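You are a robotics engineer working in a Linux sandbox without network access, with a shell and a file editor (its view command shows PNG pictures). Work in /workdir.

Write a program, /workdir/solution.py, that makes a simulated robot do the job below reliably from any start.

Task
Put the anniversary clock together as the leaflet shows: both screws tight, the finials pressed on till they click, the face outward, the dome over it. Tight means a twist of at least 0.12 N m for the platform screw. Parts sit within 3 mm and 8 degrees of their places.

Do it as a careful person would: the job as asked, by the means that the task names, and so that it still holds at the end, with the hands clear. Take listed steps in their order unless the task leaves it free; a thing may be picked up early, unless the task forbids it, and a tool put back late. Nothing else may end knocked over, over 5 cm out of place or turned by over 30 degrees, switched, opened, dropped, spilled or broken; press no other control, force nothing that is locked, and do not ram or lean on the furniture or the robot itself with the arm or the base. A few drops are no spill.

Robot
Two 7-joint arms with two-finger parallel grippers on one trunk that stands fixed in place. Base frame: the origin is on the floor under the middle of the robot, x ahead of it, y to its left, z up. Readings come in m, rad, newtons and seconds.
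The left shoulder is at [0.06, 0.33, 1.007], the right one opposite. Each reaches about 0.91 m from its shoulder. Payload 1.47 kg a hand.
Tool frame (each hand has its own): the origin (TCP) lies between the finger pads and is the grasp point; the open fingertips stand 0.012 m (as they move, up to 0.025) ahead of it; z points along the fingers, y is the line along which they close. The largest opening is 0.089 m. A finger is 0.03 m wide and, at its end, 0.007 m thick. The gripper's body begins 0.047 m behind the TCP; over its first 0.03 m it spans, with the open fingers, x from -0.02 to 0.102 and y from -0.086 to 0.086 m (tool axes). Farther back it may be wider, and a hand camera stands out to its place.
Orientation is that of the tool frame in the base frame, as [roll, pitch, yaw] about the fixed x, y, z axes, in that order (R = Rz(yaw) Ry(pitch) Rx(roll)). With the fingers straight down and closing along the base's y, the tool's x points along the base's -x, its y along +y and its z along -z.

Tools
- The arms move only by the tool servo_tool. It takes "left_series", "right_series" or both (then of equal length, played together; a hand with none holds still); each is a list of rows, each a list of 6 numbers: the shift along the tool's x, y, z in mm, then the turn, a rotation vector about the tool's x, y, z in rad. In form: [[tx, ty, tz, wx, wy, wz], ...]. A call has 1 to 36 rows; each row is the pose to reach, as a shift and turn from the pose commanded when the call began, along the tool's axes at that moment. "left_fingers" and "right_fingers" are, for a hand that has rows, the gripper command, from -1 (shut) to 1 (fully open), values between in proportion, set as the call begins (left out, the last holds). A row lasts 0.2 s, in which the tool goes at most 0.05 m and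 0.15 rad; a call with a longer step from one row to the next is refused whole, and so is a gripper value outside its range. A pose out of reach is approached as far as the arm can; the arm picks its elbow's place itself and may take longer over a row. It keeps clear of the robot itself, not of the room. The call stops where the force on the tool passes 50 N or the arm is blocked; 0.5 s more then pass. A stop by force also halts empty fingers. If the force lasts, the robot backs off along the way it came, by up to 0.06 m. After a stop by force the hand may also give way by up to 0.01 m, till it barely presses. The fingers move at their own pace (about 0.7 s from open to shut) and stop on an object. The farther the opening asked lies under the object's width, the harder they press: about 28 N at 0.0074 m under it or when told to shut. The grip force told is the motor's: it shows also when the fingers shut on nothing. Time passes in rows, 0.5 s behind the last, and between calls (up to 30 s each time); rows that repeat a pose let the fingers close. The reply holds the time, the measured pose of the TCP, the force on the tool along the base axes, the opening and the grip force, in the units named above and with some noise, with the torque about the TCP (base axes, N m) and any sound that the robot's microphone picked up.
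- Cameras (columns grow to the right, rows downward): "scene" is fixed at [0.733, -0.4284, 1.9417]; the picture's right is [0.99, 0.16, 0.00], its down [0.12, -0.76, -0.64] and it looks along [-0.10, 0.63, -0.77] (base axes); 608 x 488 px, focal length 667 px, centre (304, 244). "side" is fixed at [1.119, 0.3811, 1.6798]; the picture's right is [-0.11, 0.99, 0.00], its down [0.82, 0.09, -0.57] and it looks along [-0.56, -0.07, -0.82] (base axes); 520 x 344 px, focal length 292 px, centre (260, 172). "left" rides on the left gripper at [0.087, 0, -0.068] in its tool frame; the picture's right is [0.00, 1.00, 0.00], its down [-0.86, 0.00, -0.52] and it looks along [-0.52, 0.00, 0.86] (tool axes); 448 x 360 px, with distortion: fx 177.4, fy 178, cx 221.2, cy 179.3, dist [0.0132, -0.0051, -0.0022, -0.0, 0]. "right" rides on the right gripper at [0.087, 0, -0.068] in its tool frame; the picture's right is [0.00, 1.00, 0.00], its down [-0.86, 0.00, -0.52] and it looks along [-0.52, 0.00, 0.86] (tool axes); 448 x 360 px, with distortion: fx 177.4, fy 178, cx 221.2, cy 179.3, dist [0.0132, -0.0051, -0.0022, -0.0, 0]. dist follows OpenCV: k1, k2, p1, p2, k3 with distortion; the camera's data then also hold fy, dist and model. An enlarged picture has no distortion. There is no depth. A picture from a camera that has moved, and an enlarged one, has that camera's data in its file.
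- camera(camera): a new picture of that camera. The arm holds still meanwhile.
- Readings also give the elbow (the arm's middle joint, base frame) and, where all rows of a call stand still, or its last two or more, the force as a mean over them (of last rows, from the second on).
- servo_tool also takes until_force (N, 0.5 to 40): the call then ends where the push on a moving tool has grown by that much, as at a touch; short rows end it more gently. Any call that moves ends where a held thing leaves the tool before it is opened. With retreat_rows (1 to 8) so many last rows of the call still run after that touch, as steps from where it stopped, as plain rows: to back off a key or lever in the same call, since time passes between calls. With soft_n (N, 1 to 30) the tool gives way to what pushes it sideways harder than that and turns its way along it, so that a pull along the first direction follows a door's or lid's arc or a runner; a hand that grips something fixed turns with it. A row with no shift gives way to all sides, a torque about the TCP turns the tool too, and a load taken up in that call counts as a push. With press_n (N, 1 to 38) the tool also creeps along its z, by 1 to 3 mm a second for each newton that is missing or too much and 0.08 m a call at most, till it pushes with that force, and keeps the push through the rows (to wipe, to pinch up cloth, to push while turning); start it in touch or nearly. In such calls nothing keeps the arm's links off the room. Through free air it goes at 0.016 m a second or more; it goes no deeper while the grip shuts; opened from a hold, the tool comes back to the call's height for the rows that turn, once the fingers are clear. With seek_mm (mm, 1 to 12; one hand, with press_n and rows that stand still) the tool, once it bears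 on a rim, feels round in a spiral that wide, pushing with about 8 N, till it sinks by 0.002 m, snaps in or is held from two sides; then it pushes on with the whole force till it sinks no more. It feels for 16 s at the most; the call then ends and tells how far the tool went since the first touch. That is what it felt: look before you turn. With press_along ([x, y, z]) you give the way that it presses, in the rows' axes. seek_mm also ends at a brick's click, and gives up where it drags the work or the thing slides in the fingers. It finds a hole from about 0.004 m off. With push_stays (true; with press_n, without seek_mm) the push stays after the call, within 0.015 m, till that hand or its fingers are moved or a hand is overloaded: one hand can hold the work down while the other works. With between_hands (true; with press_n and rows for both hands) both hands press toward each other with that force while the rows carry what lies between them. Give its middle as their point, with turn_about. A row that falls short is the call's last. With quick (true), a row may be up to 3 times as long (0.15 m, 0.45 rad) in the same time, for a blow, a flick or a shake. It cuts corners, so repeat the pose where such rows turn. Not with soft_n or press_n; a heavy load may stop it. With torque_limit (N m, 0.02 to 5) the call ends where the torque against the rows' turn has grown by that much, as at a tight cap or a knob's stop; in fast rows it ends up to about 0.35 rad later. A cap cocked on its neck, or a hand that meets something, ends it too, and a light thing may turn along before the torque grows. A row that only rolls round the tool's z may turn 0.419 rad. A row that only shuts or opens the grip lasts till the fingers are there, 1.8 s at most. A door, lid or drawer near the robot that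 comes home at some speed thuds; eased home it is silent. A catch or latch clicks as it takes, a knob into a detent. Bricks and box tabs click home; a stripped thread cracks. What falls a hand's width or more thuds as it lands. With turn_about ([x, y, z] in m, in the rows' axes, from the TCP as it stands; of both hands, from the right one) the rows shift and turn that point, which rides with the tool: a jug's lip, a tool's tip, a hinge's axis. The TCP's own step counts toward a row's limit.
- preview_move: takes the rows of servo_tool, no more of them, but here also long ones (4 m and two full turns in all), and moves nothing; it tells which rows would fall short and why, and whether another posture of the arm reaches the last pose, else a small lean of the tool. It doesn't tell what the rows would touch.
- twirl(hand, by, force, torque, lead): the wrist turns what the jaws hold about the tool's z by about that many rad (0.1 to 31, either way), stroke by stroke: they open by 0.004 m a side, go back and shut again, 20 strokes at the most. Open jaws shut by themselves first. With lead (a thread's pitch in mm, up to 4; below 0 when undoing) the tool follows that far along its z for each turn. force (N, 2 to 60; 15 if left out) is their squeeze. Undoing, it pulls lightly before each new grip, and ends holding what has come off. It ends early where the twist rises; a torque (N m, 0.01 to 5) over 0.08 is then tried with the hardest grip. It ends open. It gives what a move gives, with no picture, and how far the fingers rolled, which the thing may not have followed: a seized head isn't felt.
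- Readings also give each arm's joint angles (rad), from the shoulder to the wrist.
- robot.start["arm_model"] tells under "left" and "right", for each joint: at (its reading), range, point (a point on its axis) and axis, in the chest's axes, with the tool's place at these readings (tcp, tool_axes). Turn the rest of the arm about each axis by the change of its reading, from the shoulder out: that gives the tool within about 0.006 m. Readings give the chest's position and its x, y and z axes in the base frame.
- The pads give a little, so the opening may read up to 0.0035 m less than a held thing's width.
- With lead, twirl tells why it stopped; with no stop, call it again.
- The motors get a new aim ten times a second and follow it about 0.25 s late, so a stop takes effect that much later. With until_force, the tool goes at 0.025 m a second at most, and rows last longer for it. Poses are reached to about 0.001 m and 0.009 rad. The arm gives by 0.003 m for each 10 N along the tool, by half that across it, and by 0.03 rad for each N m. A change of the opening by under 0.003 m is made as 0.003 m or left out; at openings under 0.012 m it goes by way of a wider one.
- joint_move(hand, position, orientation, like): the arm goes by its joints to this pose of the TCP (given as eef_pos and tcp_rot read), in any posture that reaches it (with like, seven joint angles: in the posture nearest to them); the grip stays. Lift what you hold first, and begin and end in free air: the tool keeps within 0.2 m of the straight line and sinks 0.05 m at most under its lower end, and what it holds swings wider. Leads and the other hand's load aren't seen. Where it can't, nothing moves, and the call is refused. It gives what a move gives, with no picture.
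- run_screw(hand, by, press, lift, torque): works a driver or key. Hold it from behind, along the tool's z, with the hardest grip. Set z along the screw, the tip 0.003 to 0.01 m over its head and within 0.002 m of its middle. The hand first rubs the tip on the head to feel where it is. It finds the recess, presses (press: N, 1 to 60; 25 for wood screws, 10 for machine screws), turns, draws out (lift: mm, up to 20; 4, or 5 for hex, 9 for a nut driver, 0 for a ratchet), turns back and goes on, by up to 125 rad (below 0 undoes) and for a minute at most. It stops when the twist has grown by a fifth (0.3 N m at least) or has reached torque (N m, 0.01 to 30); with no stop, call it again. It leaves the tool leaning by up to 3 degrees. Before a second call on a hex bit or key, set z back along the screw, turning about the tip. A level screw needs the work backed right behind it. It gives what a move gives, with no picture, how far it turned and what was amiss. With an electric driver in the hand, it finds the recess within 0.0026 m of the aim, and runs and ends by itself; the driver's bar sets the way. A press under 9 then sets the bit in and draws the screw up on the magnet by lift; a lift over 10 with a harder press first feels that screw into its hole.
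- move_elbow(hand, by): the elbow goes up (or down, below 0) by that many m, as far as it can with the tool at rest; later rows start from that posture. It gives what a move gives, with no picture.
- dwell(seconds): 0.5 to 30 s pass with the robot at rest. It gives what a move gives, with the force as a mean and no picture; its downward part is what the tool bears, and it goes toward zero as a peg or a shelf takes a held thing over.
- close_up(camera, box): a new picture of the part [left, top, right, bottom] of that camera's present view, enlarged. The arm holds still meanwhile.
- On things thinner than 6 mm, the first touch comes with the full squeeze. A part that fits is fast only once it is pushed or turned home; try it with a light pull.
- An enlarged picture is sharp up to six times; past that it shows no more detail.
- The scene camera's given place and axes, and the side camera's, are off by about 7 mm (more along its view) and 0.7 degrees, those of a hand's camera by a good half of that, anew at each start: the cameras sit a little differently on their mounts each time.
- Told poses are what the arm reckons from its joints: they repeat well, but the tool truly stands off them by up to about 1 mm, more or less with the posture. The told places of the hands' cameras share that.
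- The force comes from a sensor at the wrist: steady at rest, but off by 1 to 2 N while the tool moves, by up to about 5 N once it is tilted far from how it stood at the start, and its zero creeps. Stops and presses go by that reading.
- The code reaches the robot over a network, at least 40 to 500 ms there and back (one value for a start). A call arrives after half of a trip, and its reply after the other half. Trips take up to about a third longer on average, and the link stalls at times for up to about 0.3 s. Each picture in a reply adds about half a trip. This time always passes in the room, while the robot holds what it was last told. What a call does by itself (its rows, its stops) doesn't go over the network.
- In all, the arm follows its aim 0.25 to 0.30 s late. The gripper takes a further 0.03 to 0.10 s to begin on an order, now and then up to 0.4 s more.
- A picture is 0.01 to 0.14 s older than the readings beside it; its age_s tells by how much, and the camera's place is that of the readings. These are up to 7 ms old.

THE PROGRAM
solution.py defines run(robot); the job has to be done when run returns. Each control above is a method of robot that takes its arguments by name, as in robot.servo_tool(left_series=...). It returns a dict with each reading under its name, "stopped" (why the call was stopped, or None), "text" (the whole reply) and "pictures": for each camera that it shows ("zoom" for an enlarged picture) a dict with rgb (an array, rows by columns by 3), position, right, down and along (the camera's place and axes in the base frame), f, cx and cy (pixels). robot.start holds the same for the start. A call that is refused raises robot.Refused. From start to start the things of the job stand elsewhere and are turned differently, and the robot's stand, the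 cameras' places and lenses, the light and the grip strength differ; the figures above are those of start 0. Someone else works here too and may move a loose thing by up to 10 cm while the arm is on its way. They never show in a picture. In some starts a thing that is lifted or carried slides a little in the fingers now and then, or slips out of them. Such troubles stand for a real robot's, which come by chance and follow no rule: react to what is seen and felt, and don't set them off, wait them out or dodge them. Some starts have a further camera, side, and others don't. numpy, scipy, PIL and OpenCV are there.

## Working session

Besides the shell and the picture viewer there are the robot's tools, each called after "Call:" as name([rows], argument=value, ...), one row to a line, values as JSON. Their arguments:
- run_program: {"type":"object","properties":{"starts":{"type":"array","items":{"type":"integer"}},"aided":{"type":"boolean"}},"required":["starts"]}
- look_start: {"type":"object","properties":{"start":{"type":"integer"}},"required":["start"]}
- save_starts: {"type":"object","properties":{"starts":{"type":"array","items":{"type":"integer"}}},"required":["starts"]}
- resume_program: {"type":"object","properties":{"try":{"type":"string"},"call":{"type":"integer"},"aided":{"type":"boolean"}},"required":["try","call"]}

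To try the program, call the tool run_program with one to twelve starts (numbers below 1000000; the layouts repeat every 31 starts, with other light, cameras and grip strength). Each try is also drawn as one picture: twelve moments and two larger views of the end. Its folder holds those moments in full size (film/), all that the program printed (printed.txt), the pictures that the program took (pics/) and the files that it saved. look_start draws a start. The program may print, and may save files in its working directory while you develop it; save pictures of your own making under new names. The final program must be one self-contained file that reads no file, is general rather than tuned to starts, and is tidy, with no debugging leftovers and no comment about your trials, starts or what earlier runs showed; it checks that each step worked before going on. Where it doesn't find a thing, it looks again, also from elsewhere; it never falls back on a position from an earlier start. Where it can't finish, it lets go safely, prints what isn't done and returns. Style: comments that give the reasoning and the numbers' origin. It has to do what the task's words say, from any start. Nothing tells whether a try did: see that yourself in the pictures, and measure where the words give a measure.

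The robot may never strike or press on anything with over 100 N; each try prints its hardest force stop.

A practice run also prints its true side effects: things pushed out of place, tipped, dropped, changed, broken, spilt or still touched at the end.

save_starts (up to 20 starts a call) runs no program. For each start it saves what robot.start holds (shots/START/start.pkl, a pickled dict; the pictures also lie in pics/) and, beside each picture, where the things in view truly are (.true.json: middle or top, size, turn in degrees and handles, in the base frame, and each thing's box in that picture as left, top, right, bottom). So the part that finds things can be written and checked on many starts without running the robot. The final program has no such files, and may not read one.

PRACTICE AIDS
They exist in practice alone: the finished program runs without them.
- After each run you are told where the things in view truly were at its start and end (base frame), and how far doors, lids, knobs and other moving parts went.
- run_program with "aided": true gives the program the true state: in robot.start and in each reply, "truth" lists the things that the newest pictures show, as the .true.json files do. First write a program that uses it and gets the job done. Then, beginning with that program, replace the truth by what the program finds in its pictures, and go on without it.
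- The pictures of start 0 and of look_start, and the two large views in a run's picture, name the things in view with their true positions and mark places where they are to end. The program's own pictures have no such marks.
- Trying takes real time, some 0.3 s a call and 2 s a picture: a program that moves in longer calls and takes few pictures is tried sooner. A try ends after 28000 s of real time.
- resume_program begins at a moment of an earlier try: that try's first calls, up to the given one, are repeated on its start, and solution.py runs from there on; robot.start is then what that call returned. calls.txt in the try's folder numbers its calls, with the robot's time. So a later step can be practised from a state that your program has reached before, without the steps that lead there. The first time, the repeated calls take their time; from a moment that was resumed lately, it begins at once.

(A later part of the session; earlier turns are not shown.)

```bash
cd /workdir; cat src/h_hands.py
```

```text
# ---------------------------------------------------------------- looking, picking up and putting down

class Hands:
    def __init__(self, robot):
        self.robot, self.link = robot, Link(robot)
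        self.arms = [Arm(self.link, name) for name in HANDS]
        self.lens = {name: robot.start["pictures"][name] for name in HANDS}
        self.world = None

    # ------------------------------------------------------------ moving

    def room(self, arm, but=()):
        return Room(self.world, [*but, *(arm.held or ())[:1]])

    def move(self, arm, *stations, **options):
        why = arm.go(*stations, **options)
        if why:
            raise Trouble(f"the {arm.name} arm stopped: {why}")

    def cross_over(self, arm, goal, *then, opening=None):
        up, postures, down = route(arm, self.room(arm), goal, max(arm.opening, opening or 0))
        if up:
            self.move(arm, *up)
        for joints in postures:
            arm.swing_to(joints)
        self.move(arm, *down, *then, opening=opening)

    def park(self, arm):
        """Out of the other arm's way: above everything, and as far to its own side as the walls allow."""
        room, side = self.room(arm), np.sign(arm.shoulder[1])
        rests = [arm.posed(arm.shoulder + 0.43 * level(side * bearing) + 0.07 * UP, -UP, 0) for bearing in (0.2, 0, -0.2)]
        if all(norm(arm.pose[:3, 3] - rest[:3, 3]) > 0.02 for rest in rests):
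            self.cross_over(arm, max(rests, key=lambda T: min(room.free(arm, T, arm.opening), 0.015)))

    def travel(self, arm, goal, *then, opening=None):
        for other in self.arms:
            if other is not arm:
                self.park(other)
        self.cross_over(arm, goal, *then, opening=opening)

    # ------------------------------------------------------------ pictures

    def enlarged(self, arm, centre, half):
        """An undistorted picture of a part of the hand camera's field: its centre and half its height in pixels."""
        size = np.array(self.lens[arm.name]["rgb"].shape[1::-1])
        half = np.clip(half, size[1] / 12, size[1] / 2) * size / size[1]
        centre = np.clip(centre, half, size - half)
        box = [int(round(v)) for v in (*(centre - half), *(centre + half))]
        # A picture is older than the pose told with it, so it only counts if the arm has not moved meanwhile.
        before = (arm.pose @ CAMERA_MOUNT)[:3, 3]
        for _ in range(5):
            picture = self.robot.close_up(camera=arm.name, box=box)["pictures"]["zoom"]
            if norm(picture["position"] - before) < 0.35 * MM:
                break
            before = np.array(picture["position"])
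        return picture

    def view(self, arm, picture):
        view = View(picture, arm.eye)
        view.hidden_by = [(fingers(arm.opening), view.tool)]
        return view

    def snap(self, arm, point, radius):
        lens = self.lens[arm.name]
        x, y, z = apply(inv(arm.pose @ CAMERA_MOUNT @ arm.eye.offset), point)
        scale = lens["f"] / max(z, 0.03)
        centre = np.array([lens["cx"] + x * scale, lens["cy"] + y * scale])
        return self.view(arm, self.enlarged(arm, centre, radius * scale * np.hypot(1, np.hypot(x, y) / z)))

    def panorama(self, arm):
        """The hand camera's field above the fingers, three times as sharp, from six enlarged pictures."""
        lens, whole = self.lens[arm.name], None
        height, width = lens["rgb"].shape[:2]
        for place in itertools.product((1 / 6, 3 / 6, 5 / 6), (1 / 6, 3 / 6)):
            tile = self.enlarged(arm, np.multiply(place, (width, height)), height / 6 + 3)
            whole = whole or dict(tile, rgb=np.zeros((2 * height, 3 * width, 3), np.uint8),
                                  **{key: 3 * lens[key] for key in ("f", "cx", "cy")})
            s = whole["f"] / tile["f"]
            to_whole = np.array([[s, 0, whole["cx"] - s * tile["cx"]], [0, s, whole["cy"] - s * tile["cy"]]])
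            cv2.warpAffine(tile["rgb"], to_whole, (3 * width, 2 * height), whole["rgb"], borderMode=cv2.BORDER_TRANSPARENT)
        return self.view(arm, whole)

    def vantage(self, arm, point, radius, earlier=(), distance=None, slant=0.6, bearings=(0, -0.35)):
        """A pose from which the camera sees a place freely, and from another side than the earlier views.

        About 35 degrees off the vertical is best: from straight above, flat brass glares white.
        """
        room, out = self.room(arm), azimuth(point - arm.shoulder)
        tools = np.array([arm.posed(point, np.sin(lean) * level(out + side) - np.cos(lean) * UP, twist)
                          for lean, side in [(0, 0)] + list(itertools.product((0.3, 0.55, 0.8, 1.05), (-1, -0.5, 0, 0.5, 1)))
                          for twist in np.arange(-2.4, 2.5, 0.4)])
        options = []
        for far, bearing in itertools.product((1, 1.25, 1.6, 2.1), bearings):
            way = far * (distance or max(0.15, 0.09 + 1.3 * radius))
            T = tools.copy()
            T[:, :3, 3] = point - T[:, :3, :3] @ apply(CAMERA_MOUNT, way * np.array([0, np.sin(bearing), np.cos(bearing)]))
            sight = (T @ CAMERA_MOUNT)[:, :3, 3] - point
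            sight /= lengths(sight)[:, None]
            cost = (arm.strain(T) + 2 * np.abs(np.arccos(sight[:, 2]) - slant) + 1.5 * (far - 1)
                    + 0.5 * lengths(T[:, :3, 3] - arm.pose[:3, 3]))
            cost[(T[:, 2, :3] @ hand_shape(FULL_OPENING)[1].T).min(1) + T[:, 2, 3] < self.world.unseen] = np.inf
            for view in earlier:
                cost += 3 * np.maximum(0.8 - np.arccos(np.clip(sight @ unit(view.pose[:3, 3] - point), -1, 1)), 0)
            options += [(c, pose, s, way) for c, pose, s in zip(cost, T, sight) if np.isfinite(c)]
        best = np.inf, None
        for cost, T, sight, way in sorted(options, key=lambda option: option[0]):
            if cost >= best[0]:
                break
            along = (room.coarse - point) @ sight
            aside = lengths(room.coarse - point - np.outer(along, sight))
            cost += 2 * ((along > radius + 0.008) & (along < way) & (aside < min(radius, 0.02) + 0.006)).any()
            if (cost < best[0] and room.free(arm, T, FULL_OPENING if arm.held is None else arm.opening) > 0.015
                    and room.suits(arm, T)):
                best = cost, T
        if best[1] is None:
            raise Trouble("no place to look from")
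        return best[1]

    def look(self, arm, point, radius, earlier=(), margin=0.012, **wishes):
        self.travel(arm, self.vantage(arm, point, radius, earlier, **wishes), opening=None if arm.held else FULL_OPENING)
        return self.snap(arm, point, radius + margin)

    def refit(self, thing, views, prior=FREE, reach=3 * MM, pose=None):
        """The thing's pose by these views, and how much of its outline they bear out."""
        others = self.world.near(thing.middle, thing.solid.radius + 0.06, [thing] + [a.held[0] for a in self.arms if a.held])
        return fit(thing.solid, thing.pose if pose is None else pose, views, prior, others, reach)

    # ------------------------------------------------------------ picking up and putting down

    def pick(self, plan, views):
        arm, grip, thing = plan.arm, plan.grip, plan.thing
        spin = inv(thing.pose) @ plan.taken
        self.travel(arm, backed(plan.taken @ grip.pose, 0.04),
                    backed(plan.taken @ grip.pose, 0.022), opening=grip.width + plan.spare + 0.01)
        # A last look, for someone may have moved it meanwhile.
        view = self.snap(arm, thing.middle, thing.solid.radius + 0.008)
        pose, share = self.refit(thing, views + [view], self.resting_belief(thing.pose))
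        _, there = self.refit(thing, [view], belief([3e-4] * 3 + [0.02] * 3), MM, pose)
        self.note("last look", thing, pose, [view], share, there)
        if there < 0.3:
            raise Trouble(f"the {thing.kind.name} is no longer where it was")
        thing.pose = pose
        goal = pose @ spin @ grip.pose
        self.move(arm, backed(goal, 0.02), backed(goal, 0.012), opening=grip.width + plan.spare, step=0.008)
        grip.cost += 0.7    # unless it works now, another grip is tried next
        if arm.go(goal, step=2 * MM, until_force=4) and norm(arm.pose[:3, 3] - goal[:3, 3]) > 2 * MM:
            raise Trouble(f"the fingers met something on their way to the {thing.kind.name}")
        arm.grip(max(grip.width - 0.008, 0))
        self.note("grip", thing.kind.name, grip.width, arm.opening, to_row(inv(goal) @ arm.pose) * 1000)
        if abs(arm.opening - grip.width) > 2 * MM:
            raise Trouble(f"the fingers closed to {arm.opening / MM:.1f} mm on the {thing.kind.name}")
        grip.cost -= 0.7
        # The pads centre the part and square it up; only its place and lean in their plane stay as they were.
        at_point = inv(grip.pose) @ shift(*grip.point)
        at_point[:3, :3] = np.eye(3)
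        error = to_row(inv(at_point) @ inv(arm.pose) @ pose @ spin @ grip.pose @ at_point) * [1, 0, 1, 0, 1, 0]
        arm.held, arm.plan = (thing, at_point @ from_row(error) @ inv(at_point) @ inv(grip.pose)), plan
        self.move(arm, backed(arm.aim, 0.012), backed(arm.aim, 0.04), step=0.012)

    @staticmethod
    def resting_belief(pose):
        return FLAT if abs(pose[2, 2]) > 0.99999 else FREE

    def pads(self, arm):
        """The tool's axes at the pinched place, in the held part's frame."""
        pose = arm.held[1]
        return inv(pose) @ shift(*apply(pose, arm.plan.grip.point))

    def in_hand(self, arm):
        """Look at the held part, and allow for any slide in the fingers."""
        (thing, pose), pads = arm.held, self.pads(arm)
        if abs(arm.opening - arm.plan.grip.width) > 2.5 * MM:
            raise Trouble(f"the {thing.kind.name} has slipped")
        view = self.snap(arm, apply(arm.pose @ pose, thing.solid.middle), thing.solid.radius + 0.008)
        held, reach = view.tool @ pose, 1.5 * MM + 0.03 * thing.solid.radius
        seen, share = self.refit(thing, [view], belief([4e-4, 2e-4, 8e-4, 0.005, 0.01, 0.005], pads), reach, held)
        if share < 0.55:
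            # It may have slid down or swung. One view shows little of that, so it has to fit clearly better.
            prior = belief([8e-4, 2e-4, 15e-4, 0.008, 0.04, 0.008], pads)
            slid = max((self.refit(thing, [view], prior, reach, backed(held @ pads, -drop * MM) @ turn(y=lean) @ inv(pads))
                        for drop in (0, 3, 6, 9) for lean in (0, 0.12, -0.12)), key=lambda fitted: fitted[1])
            if slid[1] > share + 0.18:
                seen, share = slid
        if share < 0.25:
            raise Trouble(f"the {thing.kind.name} does not sit in the fingers as it was taken")
        self.note("in hand", thing, seen, [view], share, to_row(inv(pads) @ inv(pose) @ inv(view.tool) @ seen @ pads) * 1000)
        arm.held = thing, inv(view.tool) @ seen

    def let_go(self, arm):
        (thing, pose), arm.held = arm.held, None
        thing.pose = arm.pose @ pose
        arm.grip(max(arm.plan.grip.width, arm.opening) + LET_GO_BY)
        self.move(arm, backed(arm.aim, 0.01), backed(arm.aim, 0.04), step=0.015)

    def set_down(self, arm, pose, look=True):
        def tool(height):
            return raised(pose @ inv(arm.held[1]), height)

        self.travel(arm, tool(0.03), tool(0.014))
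        if look:
            self.in_hand(arm)
        self.move(arm, tool(0.012))
        lowest = apply(pose, arm.held[0].solid.points)
        aloft = (lowest[:, 2] - self.world.ground(lowest)).min() > 0.004 and arm.held[0].solid in (SCREW, WEIGHT)
        why = arm.go(tool(0 if aloft else -0.003), step=1.5 * MM, until_force=3)
        self.note("set down", bool(why), (arm.pose[:3, 3] - tool(0)[:3, 3]) * 1000)
        self.let_go(arm)

    def free_hands(self):
        """After a trouble: put back what a hand still holds, and get the fingers up and away from the work."""
        for arm in self.arms:
            with contextlib.suppress(Trouble):
                if arm.held:
                    self.set_down(arm, arm.plan.taken, look=False)
            with contextlib.suppress(Trouble):
                if arm.held:    # no way back: let it down where it is
                    arm.go(raised(arm.aim, self.world.table - arm.aim[2, 3]), step=4 * MM, until_force=3)
                    self.let_go(arm)
            with contextlib.suppress(Trouble):
                if arm.aim[2, 3] < self.world.table + 0.22:
                    arm.held = None
                    arm.grip(arm.opening + OPEN_BY)
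                    arm.go(backed(arm.aim, 0.04), step=0.01)

    def note(self, *what):
        pass


# ---------------------------------------------------------------- taking stock

DESK = 0.74     # a desk's usual height; only for the first search, after which it is measured
TALLEST = 0.27  # the leaflet


class Scout(Hands):
    def __init__(self, robot):
        super().__init__(robot)
        self.base, self.vantages, self.sightings = None, {}, []
        self.blanks = []    # places where a close look did not bear out a find

    def glance(self):
        """Find the boards roughly, with all cameras as they stand."""
        pictures = self.robot.start["pictures"]
        for _ in range(3):
            poses = find_boards([View(picture, Eye()) for picture in pictures.values()], DESK + BOARD_THICK)
            if poses:
                self.world = World(DESK)
                self.world.boards = [Thing(solid, T) for solid, T in zip((LEFT_BOARD, RIGHT_BOARD), poses)]
                self.allow_elbows()
                return
            pictures = {name: self.robot.camera(camera=name)["pictures"][name] for name in pictures}
        raise Trouble("the two boards are nowhere to be seen")

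    def allow_elbows(self):
        """Where the robot stands askew to the table, the nearer arm has room behind it, back to the other shoulder."""
        ahead = [apply(inv(self.world.centre), arm.shoulder)[1] for arm in self.arms]
        for arm, own in zip(self.arms, ahead):
            arm.rear += max(own - min(ahead) - 0.1, 0)

    def nearer_arm(self, point):
        return min(self.arms, key=lambda arm: norm(arm.shoulder - point))

    def sight_fingers(self, arm, opening):
        """The fingers are the camera's best yardstick: they stand at a known place, right where the work is."""
        arm.grip(opening)
        view = self.snap(arm, apply(arm.pose, [0, 0, 0.008]), opening / 2 + 0.022)
        (solid, pose), view.hidden_by = view.hidden_by[0], []
        self.sightings.append(Sighting(solid, pose, belief([1e-5] * 6), [view]))

    def overview(self, afresh):
        """Two panoramas of each third of the table; afresh, from other sides than the last ones."""
        views, thirds = [], [apply(self.world.centre, [along, 0.02, 0]) for along in (-0.28, 0, 0.28)]
        for k in sorted(range(3), key=lambda k: min(norm(thirds[k] - arm.pose[:3, 3]) for arm in self.arms)):
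            arm, earlier = self.nearer_arm(thirds[k]), self.vantages.get(k, [])[-2:] if afresh else []
            for opening in (0.05, 0.02):
                vantage = self.vantage(arm, thirds[k], 0.02, earlier, distance=0.42, slant=0.4, bearings=(-0.25,))
                self.travel(arm, vantage, opening=FULL_OPENING)
                views.append(self.panorama(arm))
                earlier.append(views[-1])
                if k not in self.vantages:
                    self.sight_fingers(arm, opening)
            self.vantages[k] = earlier
        return views

    def measure_boards(self, views):
        world = self.world
        poses = find_boards(views, world.table + BOARD_THICK) or [board.pose for board in world.boards]
        prior = belief([0.02, 0.02, 1e-4 if self.base else 0.02, 1e-3, 1e-3, 0.1])
        if self.base:
            for board, pose in zip(world.boards, poses):
                board.pose = fit(board.solid, pose, views, prior, reach=0.012, rounds=6)[0]
            return
        boards = [Sighting(board.solid, pose, prior, views) for board, pose in zip(world.boards, poses)]
        calibrate(boards, 0.014)
        self.sightings += boards
        calibrate(self.sightings, 0.006)
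        # A board's dark side blends with its edge, which makes it seem a millimetre lower than it is.
        self.set_table(np.mean([board.pose[2, 3] for board in boards]) + MM - BOARD_THICK, boards)
        around = np.vstack([apply(board.pose, 1.15 * board.solid.cloud) for board in boards])
        for eye in {view.eye for view in views}:
            samples = [view.tones[..., 2][tuple(pixels[view.inside(pixels)].astype(int).T[::-1])]
                       for view in views if view.eye is eye for pixels in [view.project(around)]]
            eye.table_red = np.percentile(np.concatenate(samples), 40)

    def set_table(self, height, boards):
        self.world.table = height
        for board, seen in zip(self.world.boards, boards):
            board.pose = raised(seen.pose, height + BOARD_THICK - seen.pose[2, 3])

    def measure_base(self, base):
        """Three close views of the base settle the table's height and the rest of the camera's offset."""
        arm, views = self.nearer_arm(base.middle), []
        for _ in range(3):
            views.append(self.look(arm, base.middle, 0.075, views))
        prior = belief([0.005, 0.005, 0.005, 1e-3, 1e-3, 0.1])
        pose, share = self.refit(base, views, prior, pose=upright(base.pose))
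        if share < 0.4:
            raise Trouble("the base is not where it was")
        self.sightings.append(Sighting(BASE, pose, prior, views))
        calibrate(self.sightings, 2 * MM)
        base.pose = self.sightings[-1].pose
        self.set_table(base.pose[2, 3], self.sightings[-3:-1])
        self.base = base

    def survey(self, afresh=False):
        """Find anew where everything is; only what is already fitted on the base is kept."""
        world = self.world
        world.unseen = world.table + TALLEST + 0.01
        views = self.overview(afresh)
        self.measure_boards(views)
        coarse = Search(world, views, world.centre[:3, 3], 0.7, 4 * MM)
        world.top = coarse.table_top()
        coarse.keep_to(world.top)
        for board in world.boards:
            coarse.explain(board)
        world.scenery = list(filter(None, [coarse.leaflet()])) or world.scenery
        world.parts = [thing for thing in world.parts if thing.host]
        search = Search(world, views, world.centre[:3, 3], 0.6, 1.5 * MM)
        search.keep_to(world.top, *world.scenery)
        for thing in world.boards + world.scenery:
            search.explain(thing, 2 * MM if thing in world.boards else 8 * MM)

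        base = next(search.parts([KINDS["base"]]), None)
        if self.base:
            if base:    # of its two like halves, the same one as before; from afar only a real move counts
                pose = min(upright(base.pose) @ spins(2), key=lambda T: angle(T[:3, 0], self.base.pose[:3, 0]))
                if norm((pose - self.base.pose)[:2, 3]) > 2 * MM or angle(pose[:3, 0], self.base.pose[:3, 0]) > 0.05:
                    world.shift_with_load(self.base, raised(pose, world.table - pose[2, 3]))
            base = self.base
        elif not base:
            raise Trouble("the base is nowhere to be seen")
        world.parts.append(base)
        for thing in world.parts:
            search.explain(thing)
        dome = search.dome()
        small = [kind for name, kind in KINDS.items() if name not in ("base", "dome")]
        for thing in itertools.chain(filter(None, [dome]), search.parts(small)):
            world.parts.append(thing)
            search.explain(thing)
        # Finds beyond the kit's count are glints or shadows: the least clear go, and those that failed a close look.
        for kind in small:
            found = sorted((thing for thing in world.parts if thing.kind is kind), key=self.credit, reverse=True)
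            for thing in found[kind.count:]:
                world.parts.remove(thing)
        self.note("survey", views)
        if not dome or not world.scenery:
            raise Trouble("the dome or the leaflet is nowhere to be seen")
        world.unseen = 0.0
        if not self.base:
            self.measure_base(base)

    def credit(self, thing):
        return thing.share + 9 * bool(thing.host) - 0.3 * sum(norm(thing.middle - place) < 0.01 for place in self.blanks)

    def loose(self, kind):
        return [thing for thing in self.world.parts if thing.kind is kind and not thing.host]

    def examine(self, arm, thing):
        """Settle a part's pose from two sides, trying the other ways of lying that look alike from afar."""
        kind, views = thing.kind, []
        for _ in range(2):
            views.append(self.look(arm, thing.middle, thing.solid.radius, views))
        pose, _ = max((self.refit(thing, views, reach=4 * MM, pose=raised(thing.pose, lift)) for lift in (0, 0.006, -0.006)),
                      key=lambda fitted: fitted[1])
        middle = pose @ shift(*thing.solid.middle)
        rivals = [pose, thing.pose]
        if kind.name in ("weight", "screw"):
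            rivals += [shift(*middle[:3, 3] - apply(T, thing.solid.middle)) @ T for T in rough_poses(kind, 3)]
        elif kind.name in ("face", "movement"):
            rivals.append(middle @ turn(z=np.pi) @ shift(*-thing.solid.middle))
        elif kind.name == "platform":
            rivals.append(pose @ shift(z=PLATFORM_THICK * MM) @ turn(x=np.pi))
        # Pins that are supposed to be underneath can't fail to show, so that way up must fit clearly better.
        pose, share = max((self.refit(thing, views, self.resting_belief(T), 1.5 * MM, T) for T in rivals),
                          key=lambda fitted: fitted[1] + 0.04 * (kind.name == "platform" and fitted[0][2, 2] > 0))
        # A part that stands nearly upright stands quite upright, unless that fits clearly worse.
        sign = np.sign(pose[2, 2])
        if abs(pose[2, 2]) > 0.99:
            about = shift(*apply(pose, thing.solid.middle))
            level_pose = about @ swing(sign * pose[:3, 2], UP) @ inv(about) @ pose
            level_pose, level_share = self.refit(thing, views, FLAT, MM, level_pose)
            if level_share > share - 0.04:
                pose, share = level_pose, level_share
        self.note("examine", thing, pose, views, share)
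        if share < 0.4:
            self.blanks.append(thing.middle)
            raise Trouble(f"the {kind.name} is not where it was")
        thing.pose = pose
        return views
```

```bash
cd /workdir; cat src/i_job.py
```

```text
# ---------------------------------------------------------------- the job

class Seat:
    """Where a part goes on its host, and how far above that place it meets its socket, pin or rod (mm)."""

    def __init__(self, name, host, place, entry, clear=None):
        self.kind, self.host, self.offset = KINDS[name], host, shift(*np.array(place) * MM)
        self.entry, self.clear = entry * MM, (clear or entry) * MM    # from clear up it can move sideways
        self.thing, self.snug, self.tight = None, False, False


def leaflet_steps():
    platform = PLINTH + PILLAR_HEIGHT
    return [Seat("pendulum", "base", (0, 0, PLINTH), 7),
            *[Seat("weight", "pendulum", (x * ARM_PIN, y * ARM_PIN, ARM_TOP), 13.3)
              for x, y in ((1, 1), (-1, -1), (1, -1), (-1, 1))],
            *[Seat("pillar", "base", (s * ROD, 0, PLINTH), ROD_TOP - PLINTH) for s in SIDES],
            Seat("platform", "base", (0, 0, platform), ROD_TOP - platform),
            *[Seat("screw", "base", (s * ROD, 0, platform + PLATFORM_THICK - SHANK), SHANK) for s in SIDES],
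            Seat("movement", "platform", (0, 0, PLATFORM_THICK), 8.3),
            *[Seat("finial", "movement", (s * 17, 2, CASE_TOP), 6.5) for s in SIDES],
            Seat("face", "movement", (0, -13, 3), 18.3),
            Seat("dome", "base", (0, 0, LEDGE), PLINTH - LEDGE, 150)]


def laid_level(thing):
    """The same pose for a round part, spun so that its y axis is level: pads then close level on it too."""
    T = thing.pose
    if thing.kind.round and abs(T[2, 2]) < 0.9995:
        return frame(T[:3, 3], T[:3, 2], UP)
    return T


class Planner(Scout):
    def __init__(self, robot):
        super().__init__(robot)
        self.seats = leaflet_steps()
        self.screws = [seat for seat in self.seats if seat.kind.name == "screw"]
        self.cradle = None    # how the screwdriver lay on its board
        self.detours = 0      # since a part was last fitted; each makes the next one less welcome

    def host(self, seat):
        return next((other.thing for other in self.seats if other.kind.name == seat.host), self.base)

    def goal(self, seat):
        return self.host(seat).pose @ seat.offset

    def takes(self, arm, thing, grips, skew=0.0):
        """With a skew, the fingers come wider open and turned by that much, and swing the part round as they close."""
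        about, poses = shift(*thing.middle), laid_level(thing) @ thing.kind.symmetry
        poses = np.concatenate([about @ turn(z=yaw) @ inv(about) @ poses for yaw in {skew, -skew}])
        spare = OPEN_BY + 1.4 * min(thing.solid.radius, 0.025) * np.sin(skew)
        return Stances(arm, self.room(arm, [thing]), grips, poses, 0.04, spare, 10 * skew)

    def puts(self, arm, things, seat):
        grips = [g for g in seat.kind.grips if seat.kind.name != "screw" or g.axial and g.width < 0.01]
        turns = spins(2) if seat.kind.name == "movement" else seat.kind.symmetry
        return Stances(arm, self.room(arm, things), grips, self.goal(seat) @ turns, seat.clear + 0.025, LET_GO_BY)

    def spots(self, thing, arms, away_from):
        """Free, flat places on the table where these arms work at ease, and their costs."""
        world = self.world
        radius = max(lengths(apply(rest, thing.solid.points)[:, :2]).max() for rest in thing.kind.rests)
        # Clear of the walls, and no nearer to the table's edge than the boards are: a round part may roll.
        grid = np.array(list(itertools.product(np.arange(radius - 0.6, 0.6 - radius, 0.01),
                                               np.arange(radius - 0.13, 0.25, 0.01), [0])))
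        places, rim = apply(world.centre, grid), ConvexHull(world.top).equations
        places[:, 2] = world.ground(places)
        points = Room(world, [thing]).fine
        room = cKDTree(points[:, :2]).query(places[:, :2])[0] - radius
        tall = cKDTree(points[points[:, 2] > world.table + 0.05, :2]).query(places[:, :2])[0] - radius
        cost = (10 * np.maximum(0.04 - room, 0) + 8 * np.maximum(0.11 - tall, 0) + 5 * np.maximum(-0.06 - grid[:, 1], 0)
                + 10 * np.maximum(np.abs(grid[:, 0]) - 0.4, 0) + 0.5 * lengths(places - thing.middle))
        cost[(room < 0.006) | ((places[:, :2] @ rim[:, :2].T + rim[:, 2]).max(1) > -radius - 0.02)] = np.inf
        for arm in arms:
            cost += 12 * np.maximum(lengths((places - arm.shoulder)[:, :2]) - 0.62 - 2 * radius, 0)
        for other in away_from:    # and off the side from which a hand comes to it
            near = other.middle + np.outer([0, 0.06, 0.12], unit(self.nearer_arm(other.middle).shoulder - other.middle))
            apart = lengths((places[:, None] - near)[..., :2]).min(1)
            cost += 15 * np.maximum(0.06 + 2 * radius + 0.8 * other.solid.radius - apart, 0)
        if away_from:
            cost[lengths((places - thing.middle)[:, :2]) < 0.05] = np.inf
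        chosen = []
        for i in np.argsort(cost):
            if len(chosen) < 6 and np.isfinite(cost[i]) and all(norm(places[i] - places[k]) > 0.035 for k in chosen):
                chosen.append(i)
        return places[chosen], cost[chosen]

    @staticmethod
    def handier_rests(thing):
        """The ways to set a part down that are no worse than its present one, and their costs."""
        kind, now = thing.kind, thing.kind.nearest_rest(thing.pose)
        rests = [(rest, 2.5 * k) for k, rest in enumerate(kind.rests[:now + 1])]
        # The fingers are 31 mm wide, so a small part that is turned far over hangs clear of the table and is let go there.
        if kind.name == "weight" and now:
            rests += [(raised(kind.rests[0], height * MM), height / 8) for height in (5, 8)]
        if kind.name == "screw" and now == 2:
            # The hand can't turn it all the way, but at under 80 degrees its weight tips it onto shank and flange.
            rests = rests[2:] + [(raised(kind.resting(tilt), height * MM), tilt / 12 + height / 12 - 5)
                                 for tilt in (64, 70, 76) for height in (14, 20, 26, 32)]
        return rests

    def staging_plan(self, arm, thing, fitter, away_from=()):
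        """Set the part down in a handier rest, or at least at a handier place."""
        kind, rests, options = thing.kind, self.handier_rests(thing), []
        for place, cost in zip(*self.spots(thing, {arm, fitter}, away_from)):
            to_fitter = unit((fitter.shoulder - place) * [1, 1, 0])
            for (rest, more), yaw, flip in itertools.product(rests, ROUND, spins(min(len(kind.symmetry), 2))):
                pose = shift(*place) @ yaw @ rest @ flip
                # A part that leans or lies is easiest to take with its top toward the shoulder.
                askew = norm(pose[:2, 2]) - pose[:3, 2] @ to_fitter
                unchanged = angle(pose[:3, 2], thing.pose[:3, 2]) < 0.4 and norm(place - thing.middle) < 0.07
                options.append((pose, cost + more + 0.6 * askew + 4 * unchanged))
        if not options:
            return Plan()
        poses, costs = map(np.array, zip(*options))
        puts, plan = Stances(arm, self.room(arm, [thing]), kind.grips, poses, 0.03, LET_GO_BY, costs), Plan()
        swings = abs(thing.pose[2, 2]) < 0.99 if kind.round else kind.name != "platform"    # that one is too long
        for skew in (0, 0.3, 0.55):
            if plan.cost > costs.min() + 10 * skew + 2 and (not skew or swings):
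                plan = cheapest([plan, best_plan(thing, self.takes(arm, thing, kind.grips, skew), puts)])
        return plan

    def plan(self, arms, things, seats):
        """The next carry. Of like parts the most awkward goes first, while it still has the choice of seats.

        It goes straight to a seat if that is nearly as easy as the seat allows; else it is set down for a better grip.
        """
        puts = {(arm, seat): self.puts(arm, things, seat) for arm in self.arms for seat in seats}
        ideal, plans = cheapest(best_plan(None, put) for put in puts.values()), []
        for thing in things:
            takes = {arm: self.takes(arm, thing, puts[arm, seats[0]].grips) for arm in arms}
            plan = cheapest(best_plan(thing, takes[arm], puts[arm, seat], seat=seat) for arm in arms for seat in seats)
            if ideal.arm and plan.cost > ideal.cost + 2 + self.detours:
                detour = cheapest(self.staging_plan(arm, thing, ideal.arm) for arm in arms)
                detour.cost += ideal.cost + 1
                plan = detour if detour.cost + self.detours < plan.cost else plan
            plans.append(plan)
        plan = max(plans, key=lambda plan: plan.cost if plan.arm else 0)
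        self.note("plan", seats[0].kind.name, ideal.arm and ideal.arm.name, ideal.cost, plan.arm and plan.arm.name, plan.cost,
                  "direct" if plan.seat else "staged", plan.grip and to_row(inv(plan.grip.pose)) * 1000)
        return plan

    def aside_plan(self, arms, thing, wanted):
        """Out of the way of the wanted part above all, and of the clock and the other loose parts."""
        others = [other for other in self.world.parts if not other.host and other is not thing]
        return cheapest(self.staging_plan(arm, thing, arm, [wanted] + others) for arm in arms)

    def hindrance(self, thing, planning, cost):
        """A loose neighbour that, put aside, makes a plan much cheaper; alone if possible, else as the first of several."""
        parts = self.world.parts
        near = sorted((other for other in parts if not other.host and other not in (self.base, thing)),
                      key=lambda other: norm((other.middle - thing.middle)[:2]) - 1.8 * other.solid.radius)[:3]
        asides = [plan for other in near for plan in [self.aside_plan(self.arms, other, thing)] if plan.arm]
        for gone, aside in itertools.product(([], [plan.thing for plan in asides]), asides):
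            self.world.parts = [other for other in parts if other not in gone + [aside.thing]]
            self.world.parts.append(part(aside.thing.kind.name, aside.put))
            freed = planning(self.arms, [thing]).cost
            self.world.parts = parts
            self.note("without", aside.thing.kind.name, len(gone), cost, freed)
            if freed < cost - 3:
                return aside.thing
        return None

    def driver_plan(self, arms, driver):
        """A grip in which the driver can be taken, and given a stroke on each screw that is still to be tightened."""
        grips = [g for g in driver.kind.grips if g.pose[2, 0] > -0.72]    # from lower down the camera can't see the screw
        plan = cheapest(best_plan(driver, self.takes(arm, driver, grips), *[
            Strokes(arm, self.room(arm, [driver]), grips, raised(self.goal(seat), 0.006) @ ROUND, 0.012, 0)
            for seat in self.screws if not seat.tight]) for arm in arms)
        self.note("plan driver", plan.arm and plan.arm.name, plan.cost, plan.grip and to_row(inv(plan.grip.pose)) * 1000)
        return plan

    def stowing_plan(self, arms, driver):
        grips, home = driver.kind.grips, self.world.boards[1].pose @ self.cradle
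        return cheapest(best_plan(driver, self.takes(arm, driver, grips),
                                  Stances(arm, self.room(arm, [driver]), grips, home @ ROUND, 0.03, LET_GO_BY))
                        for arm in arms)


class Fitter(Planner):
    HARD = 7    # a plan's cost from which it has several tight spots

    def take(self, things, planning, clearings=2):
        """Choose a part and a grip, look closely, choose the grip again by what was seen, and pick the part up."""
        if not things:
            raise Trouble("the part is nowhere to be seen")
        first = planning(self.arms, things)
        thing = first.thing or things[0]
        views = self.examine(first.arm or self.nearer_arm(thing.middle), thing)
        if thing.solid is SCREWDRIVER and self.cradle is None:
            self.cradle = inv(self.world.boards[1].pose) @ thing.pose
        plan = planning([first.arm], [thing]) if first.arm else first
        if plan.cost > first.cost + 1 or not plan.arm:
            plan = planning(self.arms, [thing])
        other = clearings and plan.cost > self.HARD and self.hindrance(thing, planning, plan.cost)
        if other:
            aside = self.take([other], lambda arms, _: self.aside_plan(arms, other, thing), 0)
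            self.set_down(aside.arm, aside.put)
            return self.take([thing], planning, clearings - 1)
        if not plan.arm:
            raise Trouble(f"no hand can take the {thing.kind.name} as it lies")
        self.pick(plan, views)
        return plan

    def bring(self, seats):
        """One carry: to one of these like seats, or to a place for a better grip."""
        if seats[0].kind.name == "platform":
            self.sight_rods()
        plan = self.take(self.loose(seats[0].kind), lambda arms, things: self.plan(arms, things, seats))
        if plan.seat:
            self.insert(plan.arm, plan.seat)
            self.detours = 0
        else:
            self.set_down(plan.arm, plan.put)
            self.detours += 1

    def glimpse(self, arm, point, radius):
        view = self.snap(arm, point, radius)
        view.hidden_by += [(thing.solid, view.tool @ pose) for thing, pose in filter(None, [arm.held])]
        return view

    def measure_host(self, arm, seat):
        """Fit the base, and the part that this seat is on, in the held part's own view."""
        base, host = self.base, self.host(seat)
        view = self.glimpse(arm, apply(base.pose, [0, 0, 0.035]), 0.085)
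        # Only its rods tell how the round base is turned, and the pillars hide them.
        bare = not any(other.thing for other in self.seats if other.kind.name == "pillar")
        pose, share = self.refit(base, [view], belief([0.002, 0.002, 2e-4, 1e-3, 1e-3, 0.02 if bare else 5e-4]))
        self.note("base", base, pose, [view], share, to_row(inv(base.pose) @ pose) * 1000)
        if share < 0.3:
            raise Trouble("the base is not where it was")
        self.world.shift_with_load(base, pose)
        if host is not base:
            view = self.glimpse(arm, apply(host.pose, host.solid.middle * [1, 1, 0.7]), host.solid.radius * 0.85)
            pose, share = self.refit(host, [view], belief([6e-4, 6e-4, 2e-4, 0.003, 0.003, 0.06]), 2.5 * MM)
            self.note("host", host, pose, [view], share, to_row(inv(host.pose) @ pose) * 1000)
            if share < 0.25:
                raise Trouble(f"the {host.kind.name} is not where it was")
            self.world.shift_with_load(host, pose)

    def sight_rod(self, arm, seat):
        """By how much a rod's end, or the screw in it, is off its believed place; None if it doesn't show."""
        solid, guess = SCREW if seat.snug else ROD_END, self.goal(seat)
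        view = self.glimpse(arm, apply(guess, solid.middle), 0.015)
        prior = belief([0.002, 0.002, 1e-5, 1e-4, 1e-4, 1e-4])
        pose, share = max((fit(solid, shift(x, y) @ guess, [view], prior, reach=1.5 * MM)
< truncated lines 248-249 >
...s)[:3, 3] * 1000)
        return (pose - guess)[:3, 3] if share > 0.4 else None

    def aim_at(self, arm, seats):
        """Correct the clock's place by a close look at one rod, and its turn too by a look at both."""
        offs = [self.sight_rod(arm, seat) for seat in seats]
        if any(off is None for off in offs):
            raise Trouble("a rod's end is not where it was")
        across = (self.goal(seats[-1]) - self.goal(seats[0]))[:3, 3]
        yaw = np.cross(across, offs[-1] - offs[0])[2] / (2 * ROD * MM) ** 2
        self.world.shift_with_load(self.base, shift(*np.mean(offs, axis=0)) @ self.base.pose @ turn(z=yaw))

    def sight_rods(self):
        """With an empty hand right over the clock, both rods show between the fingers."""
        top = apply(self.base.pose, [0, 0, ROD_TOP * MM + 0.04])
        arm, T = min(((arm, frame(top, -UP, s * self.base.pose[:3, 0])) for arm in self.arms for s in SIDES),
                     key=lambda pair: pair[0].strain(pair[1], 1) + norm(pair[0].pose[:3, 3] - top))
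        self.travel(arm, T, opening=FULL_OPENING)
        self.measure_host(arm, self.screws[0])
        self.aim_at(arm, self.screws)

    def line_up(self, arm, goal):
        """Come straight down to a pose. The joints stick by up to 0.7 mm, but hardly sideways after such a move."""
        thing, pose = arm.held
        ends = apply(pose, [(s * ROD * MM * (thing.solid is PLATFORM), 0, 0) for s in SIDES])
        for patience in (0.25, 0.3, 0.35, 0.45, 0.6):
            self.move(arm, raised(goal, 0.008), goal, step=0.008)
            off = apply(arm.pose, ends) - apply(goal, ends)
            self.note("line up", off[0] * 1000)
            if lengths(off[:, :2]).max() < patience * MM:
                break

    def insert(self, arm, seat):
        thing, name, spin = arm.held[0], seat.kind.name, inv(self.goal(seat)) @ arm.plan.put

        def tool(height):
            return shift(*nudge[:2], height) @ self.goal(seat) @ spin @ inv(arm.held[1])

        def look():
            self.in_hand(arm)
            self.measure_host(arm, seat)
            if name == "screw":
                self.aim_at(arm, [seat])

        nudge = np.zeros(3)
        self.travel(arm, tool(seat.clear + 0.025), tool(seat.clear + 0.012))
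        if seat.clear > seat.entry:
            look()
            self.line_up(arm, tool(seat.clear + 0.003))
            self.move(arm, tool(seat.entry + 0.012), step=5 * MM, until_force=5)
        # Holes and pins have about 0.6 mm of play; after two misses, places that far aside are tried all round.
        for nudge in [nudge, nudge] + [0.7 * MM * level(k * np.pi / 3) for k in (0, 3, 1, 4, 2, 5)]:
            look()
            self.line_up(arm, tool(seat.entry + 0.003))
            if {"screw": self.stand, "finial": self.press}.get(name, self.lower)(arm, seat, tool):
                break
            self.move(arm, raised(arm.aim, seat.entry + 0.012 - self.short_by(arm, tool)), step=0.008)
        else:
            self.move(arm, tool(seat.clear + 0.025), step=0.015)
            raise Trouble(f"the {name} does not go onto its place")
        self.let_go(arm)
        thing.pose, thing.host, seat.thing = self.goal(seat) @ spin, self.host(seat), thing
        if name != "screw":
            self.confirm(arm, seat)

    @staticmethod
    def short_by(arm, tool):
        return arm.pose[2, 3] - tool(0)[2, 3]

    def lower(self, arm, seat, tool):
        """Down onto the seat: gently, then firmly enough for a chamfer to guide the part, then feeling round.

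        A part that is well on its pin or in its socket counts as put on: let go, it finds its own way down,
        while lifting it again would pull out what it is stuck on.
        """
        well_on, touched = max(seat.entry - 0.004, 1.5 * MM), False
        for force in (4, 9):
            poses = [arm.aim]
            for height, step in ((seat.entry - 0.004, 1.2 * MM), (0.002, 5 * MM), (-0.004 - 0.0003 * force, MM)):
                if height < self.short_by(arm, tool) - MM:
                    poses += between(poses[-1], tool(height), step)
            touched = bool(arm.play(poses[1:], until_force=force)) or touched
            self.note("lowered", touched, (arm.pose[:3, 3] - tool(0)[:3, 3]) * 1000, arm.reading("force"))
            # After a touch the arm gives way a little, so a seated part reads up to 1.5 mm high.
            if self.short_by(arm, tool) < min(well_on, 2.2 * MM):
                return touched
            if seat.kind.name == "platform":    # a firm push on one end would only tilt it between the pads
                return False
        if self.short_by(arm, tool) > well_on:
            why = arm.play([arm.aim] * 2, press_n=8, seek_mm=2, press_along=[float(v) for v in -arm.pose[2, :3]])
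            self.note("sought", why, (arm.pose[:3, 3] - tool(0)[:3, 3]) * 1000, arm.reading("force"))
        return self.short_by(arm, tool) < well_on

    def press(self, arm, seat, tool):
        """Push a finial on, harder and harder, till it clicks."""
        why = arm.go(tool(-0.003), step=MM, until_force=3)
        self.note("touched", bool(why), (arm.pose[:3, 3] - tool(0)[:3, 3]) * 1000, arm.reading("force"))
        for force in (8, 16, 24, 32, 38):
            if "click" in str(self.link.reply.get("heard")):
                break
            why = arm.play([arm.aim] * 5, press_n=force, press_along=[float(v) for v in -arm.pose[2, :3]])
            self.note("pressed", force, why, (arm.pose[:3, 3] - tool(0)[:3, 3]) * 1000, arm.reading("force"))
        return "click" in str(self.link.reply.get("heard"))

    def confirm(self, arm, seat):
        """See that the part has come to sit in its place; if not, it counts as loose again."""
        thing, views = seat.thing, []
        for prior in (belief([0.001, 0.001, 0.001, 0.02, 0.02, 0.03]), FREE, FREE):
            views.append(self.look(arm, thing.middle, thing.solid.radius, views) if views
                         else self.snap(arm, thing.middle, thing.solid.radius + 0.008))
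            pose, share = self.refit(thing, views, prior, 2 * MM)
            off, tilt = norm(apply(pose, thing.solid.middle) - thing.middle), angle(pose[:3, 2], thing.pose[:3, 2])
            self.note("confirm", thing, pose, views[-1:], share, to_row(inv(thing.pose) @ pose) * 1000)
            if share > 0.4 and off < 2.2 * MM and (tilt < 0.06 or thing.solid is WEIGHT) and (
                    thing.solid is not PLATFORM or all(self.sight_rod(arm, screw) is not None for screw in self.screws)):
                return
        thing.pose, thing.host, seat.thing = pose, None, None
        if share < 0.4:
            raise Trouble(f"the {seat.kind.name} has not stayed in its place")

    # ------------------------------------------------------------ the screws

    def stand(self, arm, seat, tool):
        """Stand the screw in the mouth of its rod; it goes in by a millimetre or so, and must then be turned."""
        touched = arm.go(tool(-0.001), step=0.8 * MM, until_force=3)
        self.note("stood", bool(touched), (arm.pose[:3, 3] - tool(0)[:3, 3]) * 1000, arm.reading("force"))
        return touched and self.short_by(arm, tool) < SHANK * MM + 1.2 * MM

    def run_down(self, seat):
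        """Turn the screw with the fingertips till its flange meets the platform."""
        top, along = apply(self.goal(seat), [0, 0, SHANK * MM]), self.goal(seat)[:3, 0]
        arm, T = min(((arm, frame(top, -UP, s * along)) for arm in self.arms for s in SIDES),
                     key=lambda pair: pair[0].strain(raised(pair[1], 0.04), 1) + norm(pair[0].pose[:3, 3] - top))

        def tool(height, opening):
            return raised(T, height + fingertip(opening))

        # The head's straight flank is only 2 mm high, so the tips first feel for the platform beside it.
        self.travel(arm, tool(0.03, 0.018), tool(0.012, 0.018), opening=0.018)
        self.move(arm, tool(0.004, 0.018), step=0.004)
        why = arm.go(tool(-0.003, 0.018), step=0.8 * MM, until_force=2)
        floor = (arm.pose[:3, 3] - tool(0, arm.opening)[:3, 3])[2]
        self.note("platform at", bool(why), floor * 1000, arm.opening, arm.reading("force"))
        self.move(arm, tool(floor + 0.01, 0.009), tool(floor + 0.0034, 0.009), step=0.004)
        arm.grip(0)
        self.note("head", arm.opening, (arm.pose[:3, 3] - tool(floor, arm.opening)[:3, 3]) * 1000, arm.reading("force"))
        if abs(arm.opening - 0.009) > 1.5 * MM:
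            seat.thing.host = seat.thing = None
            raise Trouble("the screw does not stand in its hole")
        for _ in range(7):
            why = arm.use("twirl", hand=arm.name, by=2 * np.pi, lead=0.8, force=20, torque=0.05)
            self.note("twirled", why, arm.opening, (arm.pose[:3, 3] - tool(floor, 0.009)[:3, 3]) * 1000, arm.twist(arm.pose))
            if why:
                break
        arm.grip(0.018)
        self.move(arm, raised(arm.aim, 0.01), raised(arm.aim, 0.04), step=0.015)
        seat.snug = bool(why)

    def tighten(self):
        plan = self.take(self.loose(KINDS["screwdriver"]), lambda arms, things: self.driver_plan(arms, things[0]))
        for seat, start in zip([seat for seat in self.screws if not seat.tight], plan.poses[1:]):
            self.drive(plan.arm, seat, start)
        self.set_down(plan.arm, plan.taken)

    def stowed(self):
        home = self.world.boards[1].pose @ self.cradle
        return any(norm(driver.middle - apply(home, driver.solid.middle)) < 0.015
                   and angle(driver.pose[:3, 2], home[:3, 2]) < 0.25 for driver in self.loose(KINDS["screwdriver"]))

    def stow(self):
        plan = self.take(self.loose(KINDS["screwdriver"]), lambda arms, things: self.stowing_plan(arms, things[0]))
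        self.set_down(plan.arm, plan.put)

    def sight_blade(self, arm):
        """The handle can only have swung between the pads; the blade itself shows best by how much."""
        prior = belief([1e-4, 1e-4, 1e-4, 0.005, 0.04, 1e-3], self.pads(arm))
        driver, before = arm.held
        view = self.snap(arm, apply(arm.pose @ before, BLADE.middle), 0.015)
        pose, share = fit(BLADE, view.tool @ before, [view], prior, reach=2 * MM)
        self.note("blade", Thing(BLADE, pose), pose, [view], share, (pose - view.tool @ before)[:3, 3] * 1000)
        if share < 0.35:
            raise Trouble("the driver's blade is not where it should be")
        arm.held = driver, inv(view.tool) @ pose

    def load_on_tip(self, arm, readings):
        """Force and torque at the driver's tip in the tool's axes, in which the sensor's bias stays the same."""
        loads = []
        for k in range(readings):
            if k:
                self.link.call("dwell", seconds=0.5)
            force, torque = (arm.reading(key) @ arm.pose[:3, :3] for key in ("force", "ft_torque"))
            loads.append(np.r_[force, torque - np.cross(arm.held[1][:3, 3], force)])
        return np.mean(loads, axis=0)

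    def drive(self, arm, seat, start):
        spin = inv(raised(self.goal(seat), 0.006)) @ start

        def tool(height):
            return raised(self.goal(seat) @ spin @ inv(arm.held[1]), SCREW.high[2] + height)

        def twist(readings):
            return (self.load_on_tip(arm, readings) - zero)[3:] @ arm.held[1][:3, 2]

        self.travel(arm, tool(0.03), tool(0.012))
        self.in_hand(arm)
        self.measure_host(arm, seat)
        for _ in range(6):
            for _ in range(2):
                self.move(arm, tool(0.012))
                self.sight_blade(arm)
            self.aim_at(arm, [seat])
            self.line_up(arm, tool(0.003))
            zero = self.load_on_tip(arm, 5)
            arm.go(tool(-0.006), step=MM, until_force=4)
            down, tip = [float(v) for v in -arm.pose[2, :3]], [float(v) for v in arm.held[1][:3, 3]]
            for k in range(15):
                off = apply(arm.pose, tip) - apply(self.goal(seat), [0, 0, SCREW.high[2]])
                self.note("stroke", k, off * 1000, twist(1))
                if norm(off[:2]) > 2.5 * MM or off[2] < -5 * MM:
                    break
                rows = [[0, 0, 0] + [v * a for v in down] for a in (0.04, 0.08, 0.12)]
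                arm.use("servo_tool", **{f"{arm.name}_series": rows}, press_n=9, press_along=down, turn_about=tip,
                        push_stays=True)
                seat.tight = twist(1) > 0.2 and twist(4) > 0.25
                if seat.tight:
                    break
            self.note("stroked", seat.tight, twist(1))
            self.move(arm, raised(arm.aim, 0.006), raised(arm.aim, 0.016), step=0.004)
            if seat.tight:
                return
        raise Trouble("the screw does not get tight")


class Job(Fitter):
    TRIES = 9    # for each step; a part may need three carries even when nothing goes wrong

    def undone(self):
        """What is still to do, in the leaflet's order: (words, action)."""
        for name, like in itertools.groupby(self.seats, lambda seat: seat.kind.name):
            free = [seat for seat in like if not seat.thing]
            for number, seat in enumerate(self.screws if name == "screw" else [], 1):
                if seat.thing and not seat.snug:
                    yield f"run down screw {number}", functools.partial(self.run_down, seat)
            if free:
                yield f"fit the {name} ({len(free)} to go)", functools.partial(self.bring, free)
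            if name == "screw" and not all(screw.tight for screw in self.screws):
                yield "tighten the screws", self.tighten
        if self.cradle is not None and not self.stowed():
            yield "put the screwdriver back", self.stow

    def work(self):
        """After any trouble the hands are freed and the table is surveyed anew; if it goes on, from other sides."""
        tries, troubles, surveyed = collections.Counter(), 0, False
        for words, action in iter(lambda: next(self.undone(), None), None):
            tries[words] += 1
            if tries[words] > self.TRIES:
                return
            self.note("step", words)
            try:
                if not self.world:
                    self.glance()
                if not surveyed:
                    self.survey(afresh=troubles > 1)
                    surveyed = True
                action()
                troubles = 0
            except Trouble as trouble:
                print(f"While trying to {words}: {trouble}.")
                troubles, surveyed = troubles + 1, False
                self.free_hands()

    def finish(self):
        if self.world:
            self.free_hands()
            for arm in self.arms:
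                with contextlib.suppress(Trouble):
                    self.park(arm)
        left = [words for words, _ in self.undone()]
        print("Not done: " + "; ".join(left) + "." if left else "The clock is put together.")


def run(robot):
    job = Job(robot)
    try:
        job.work()
    finally:
        job.finish()
```

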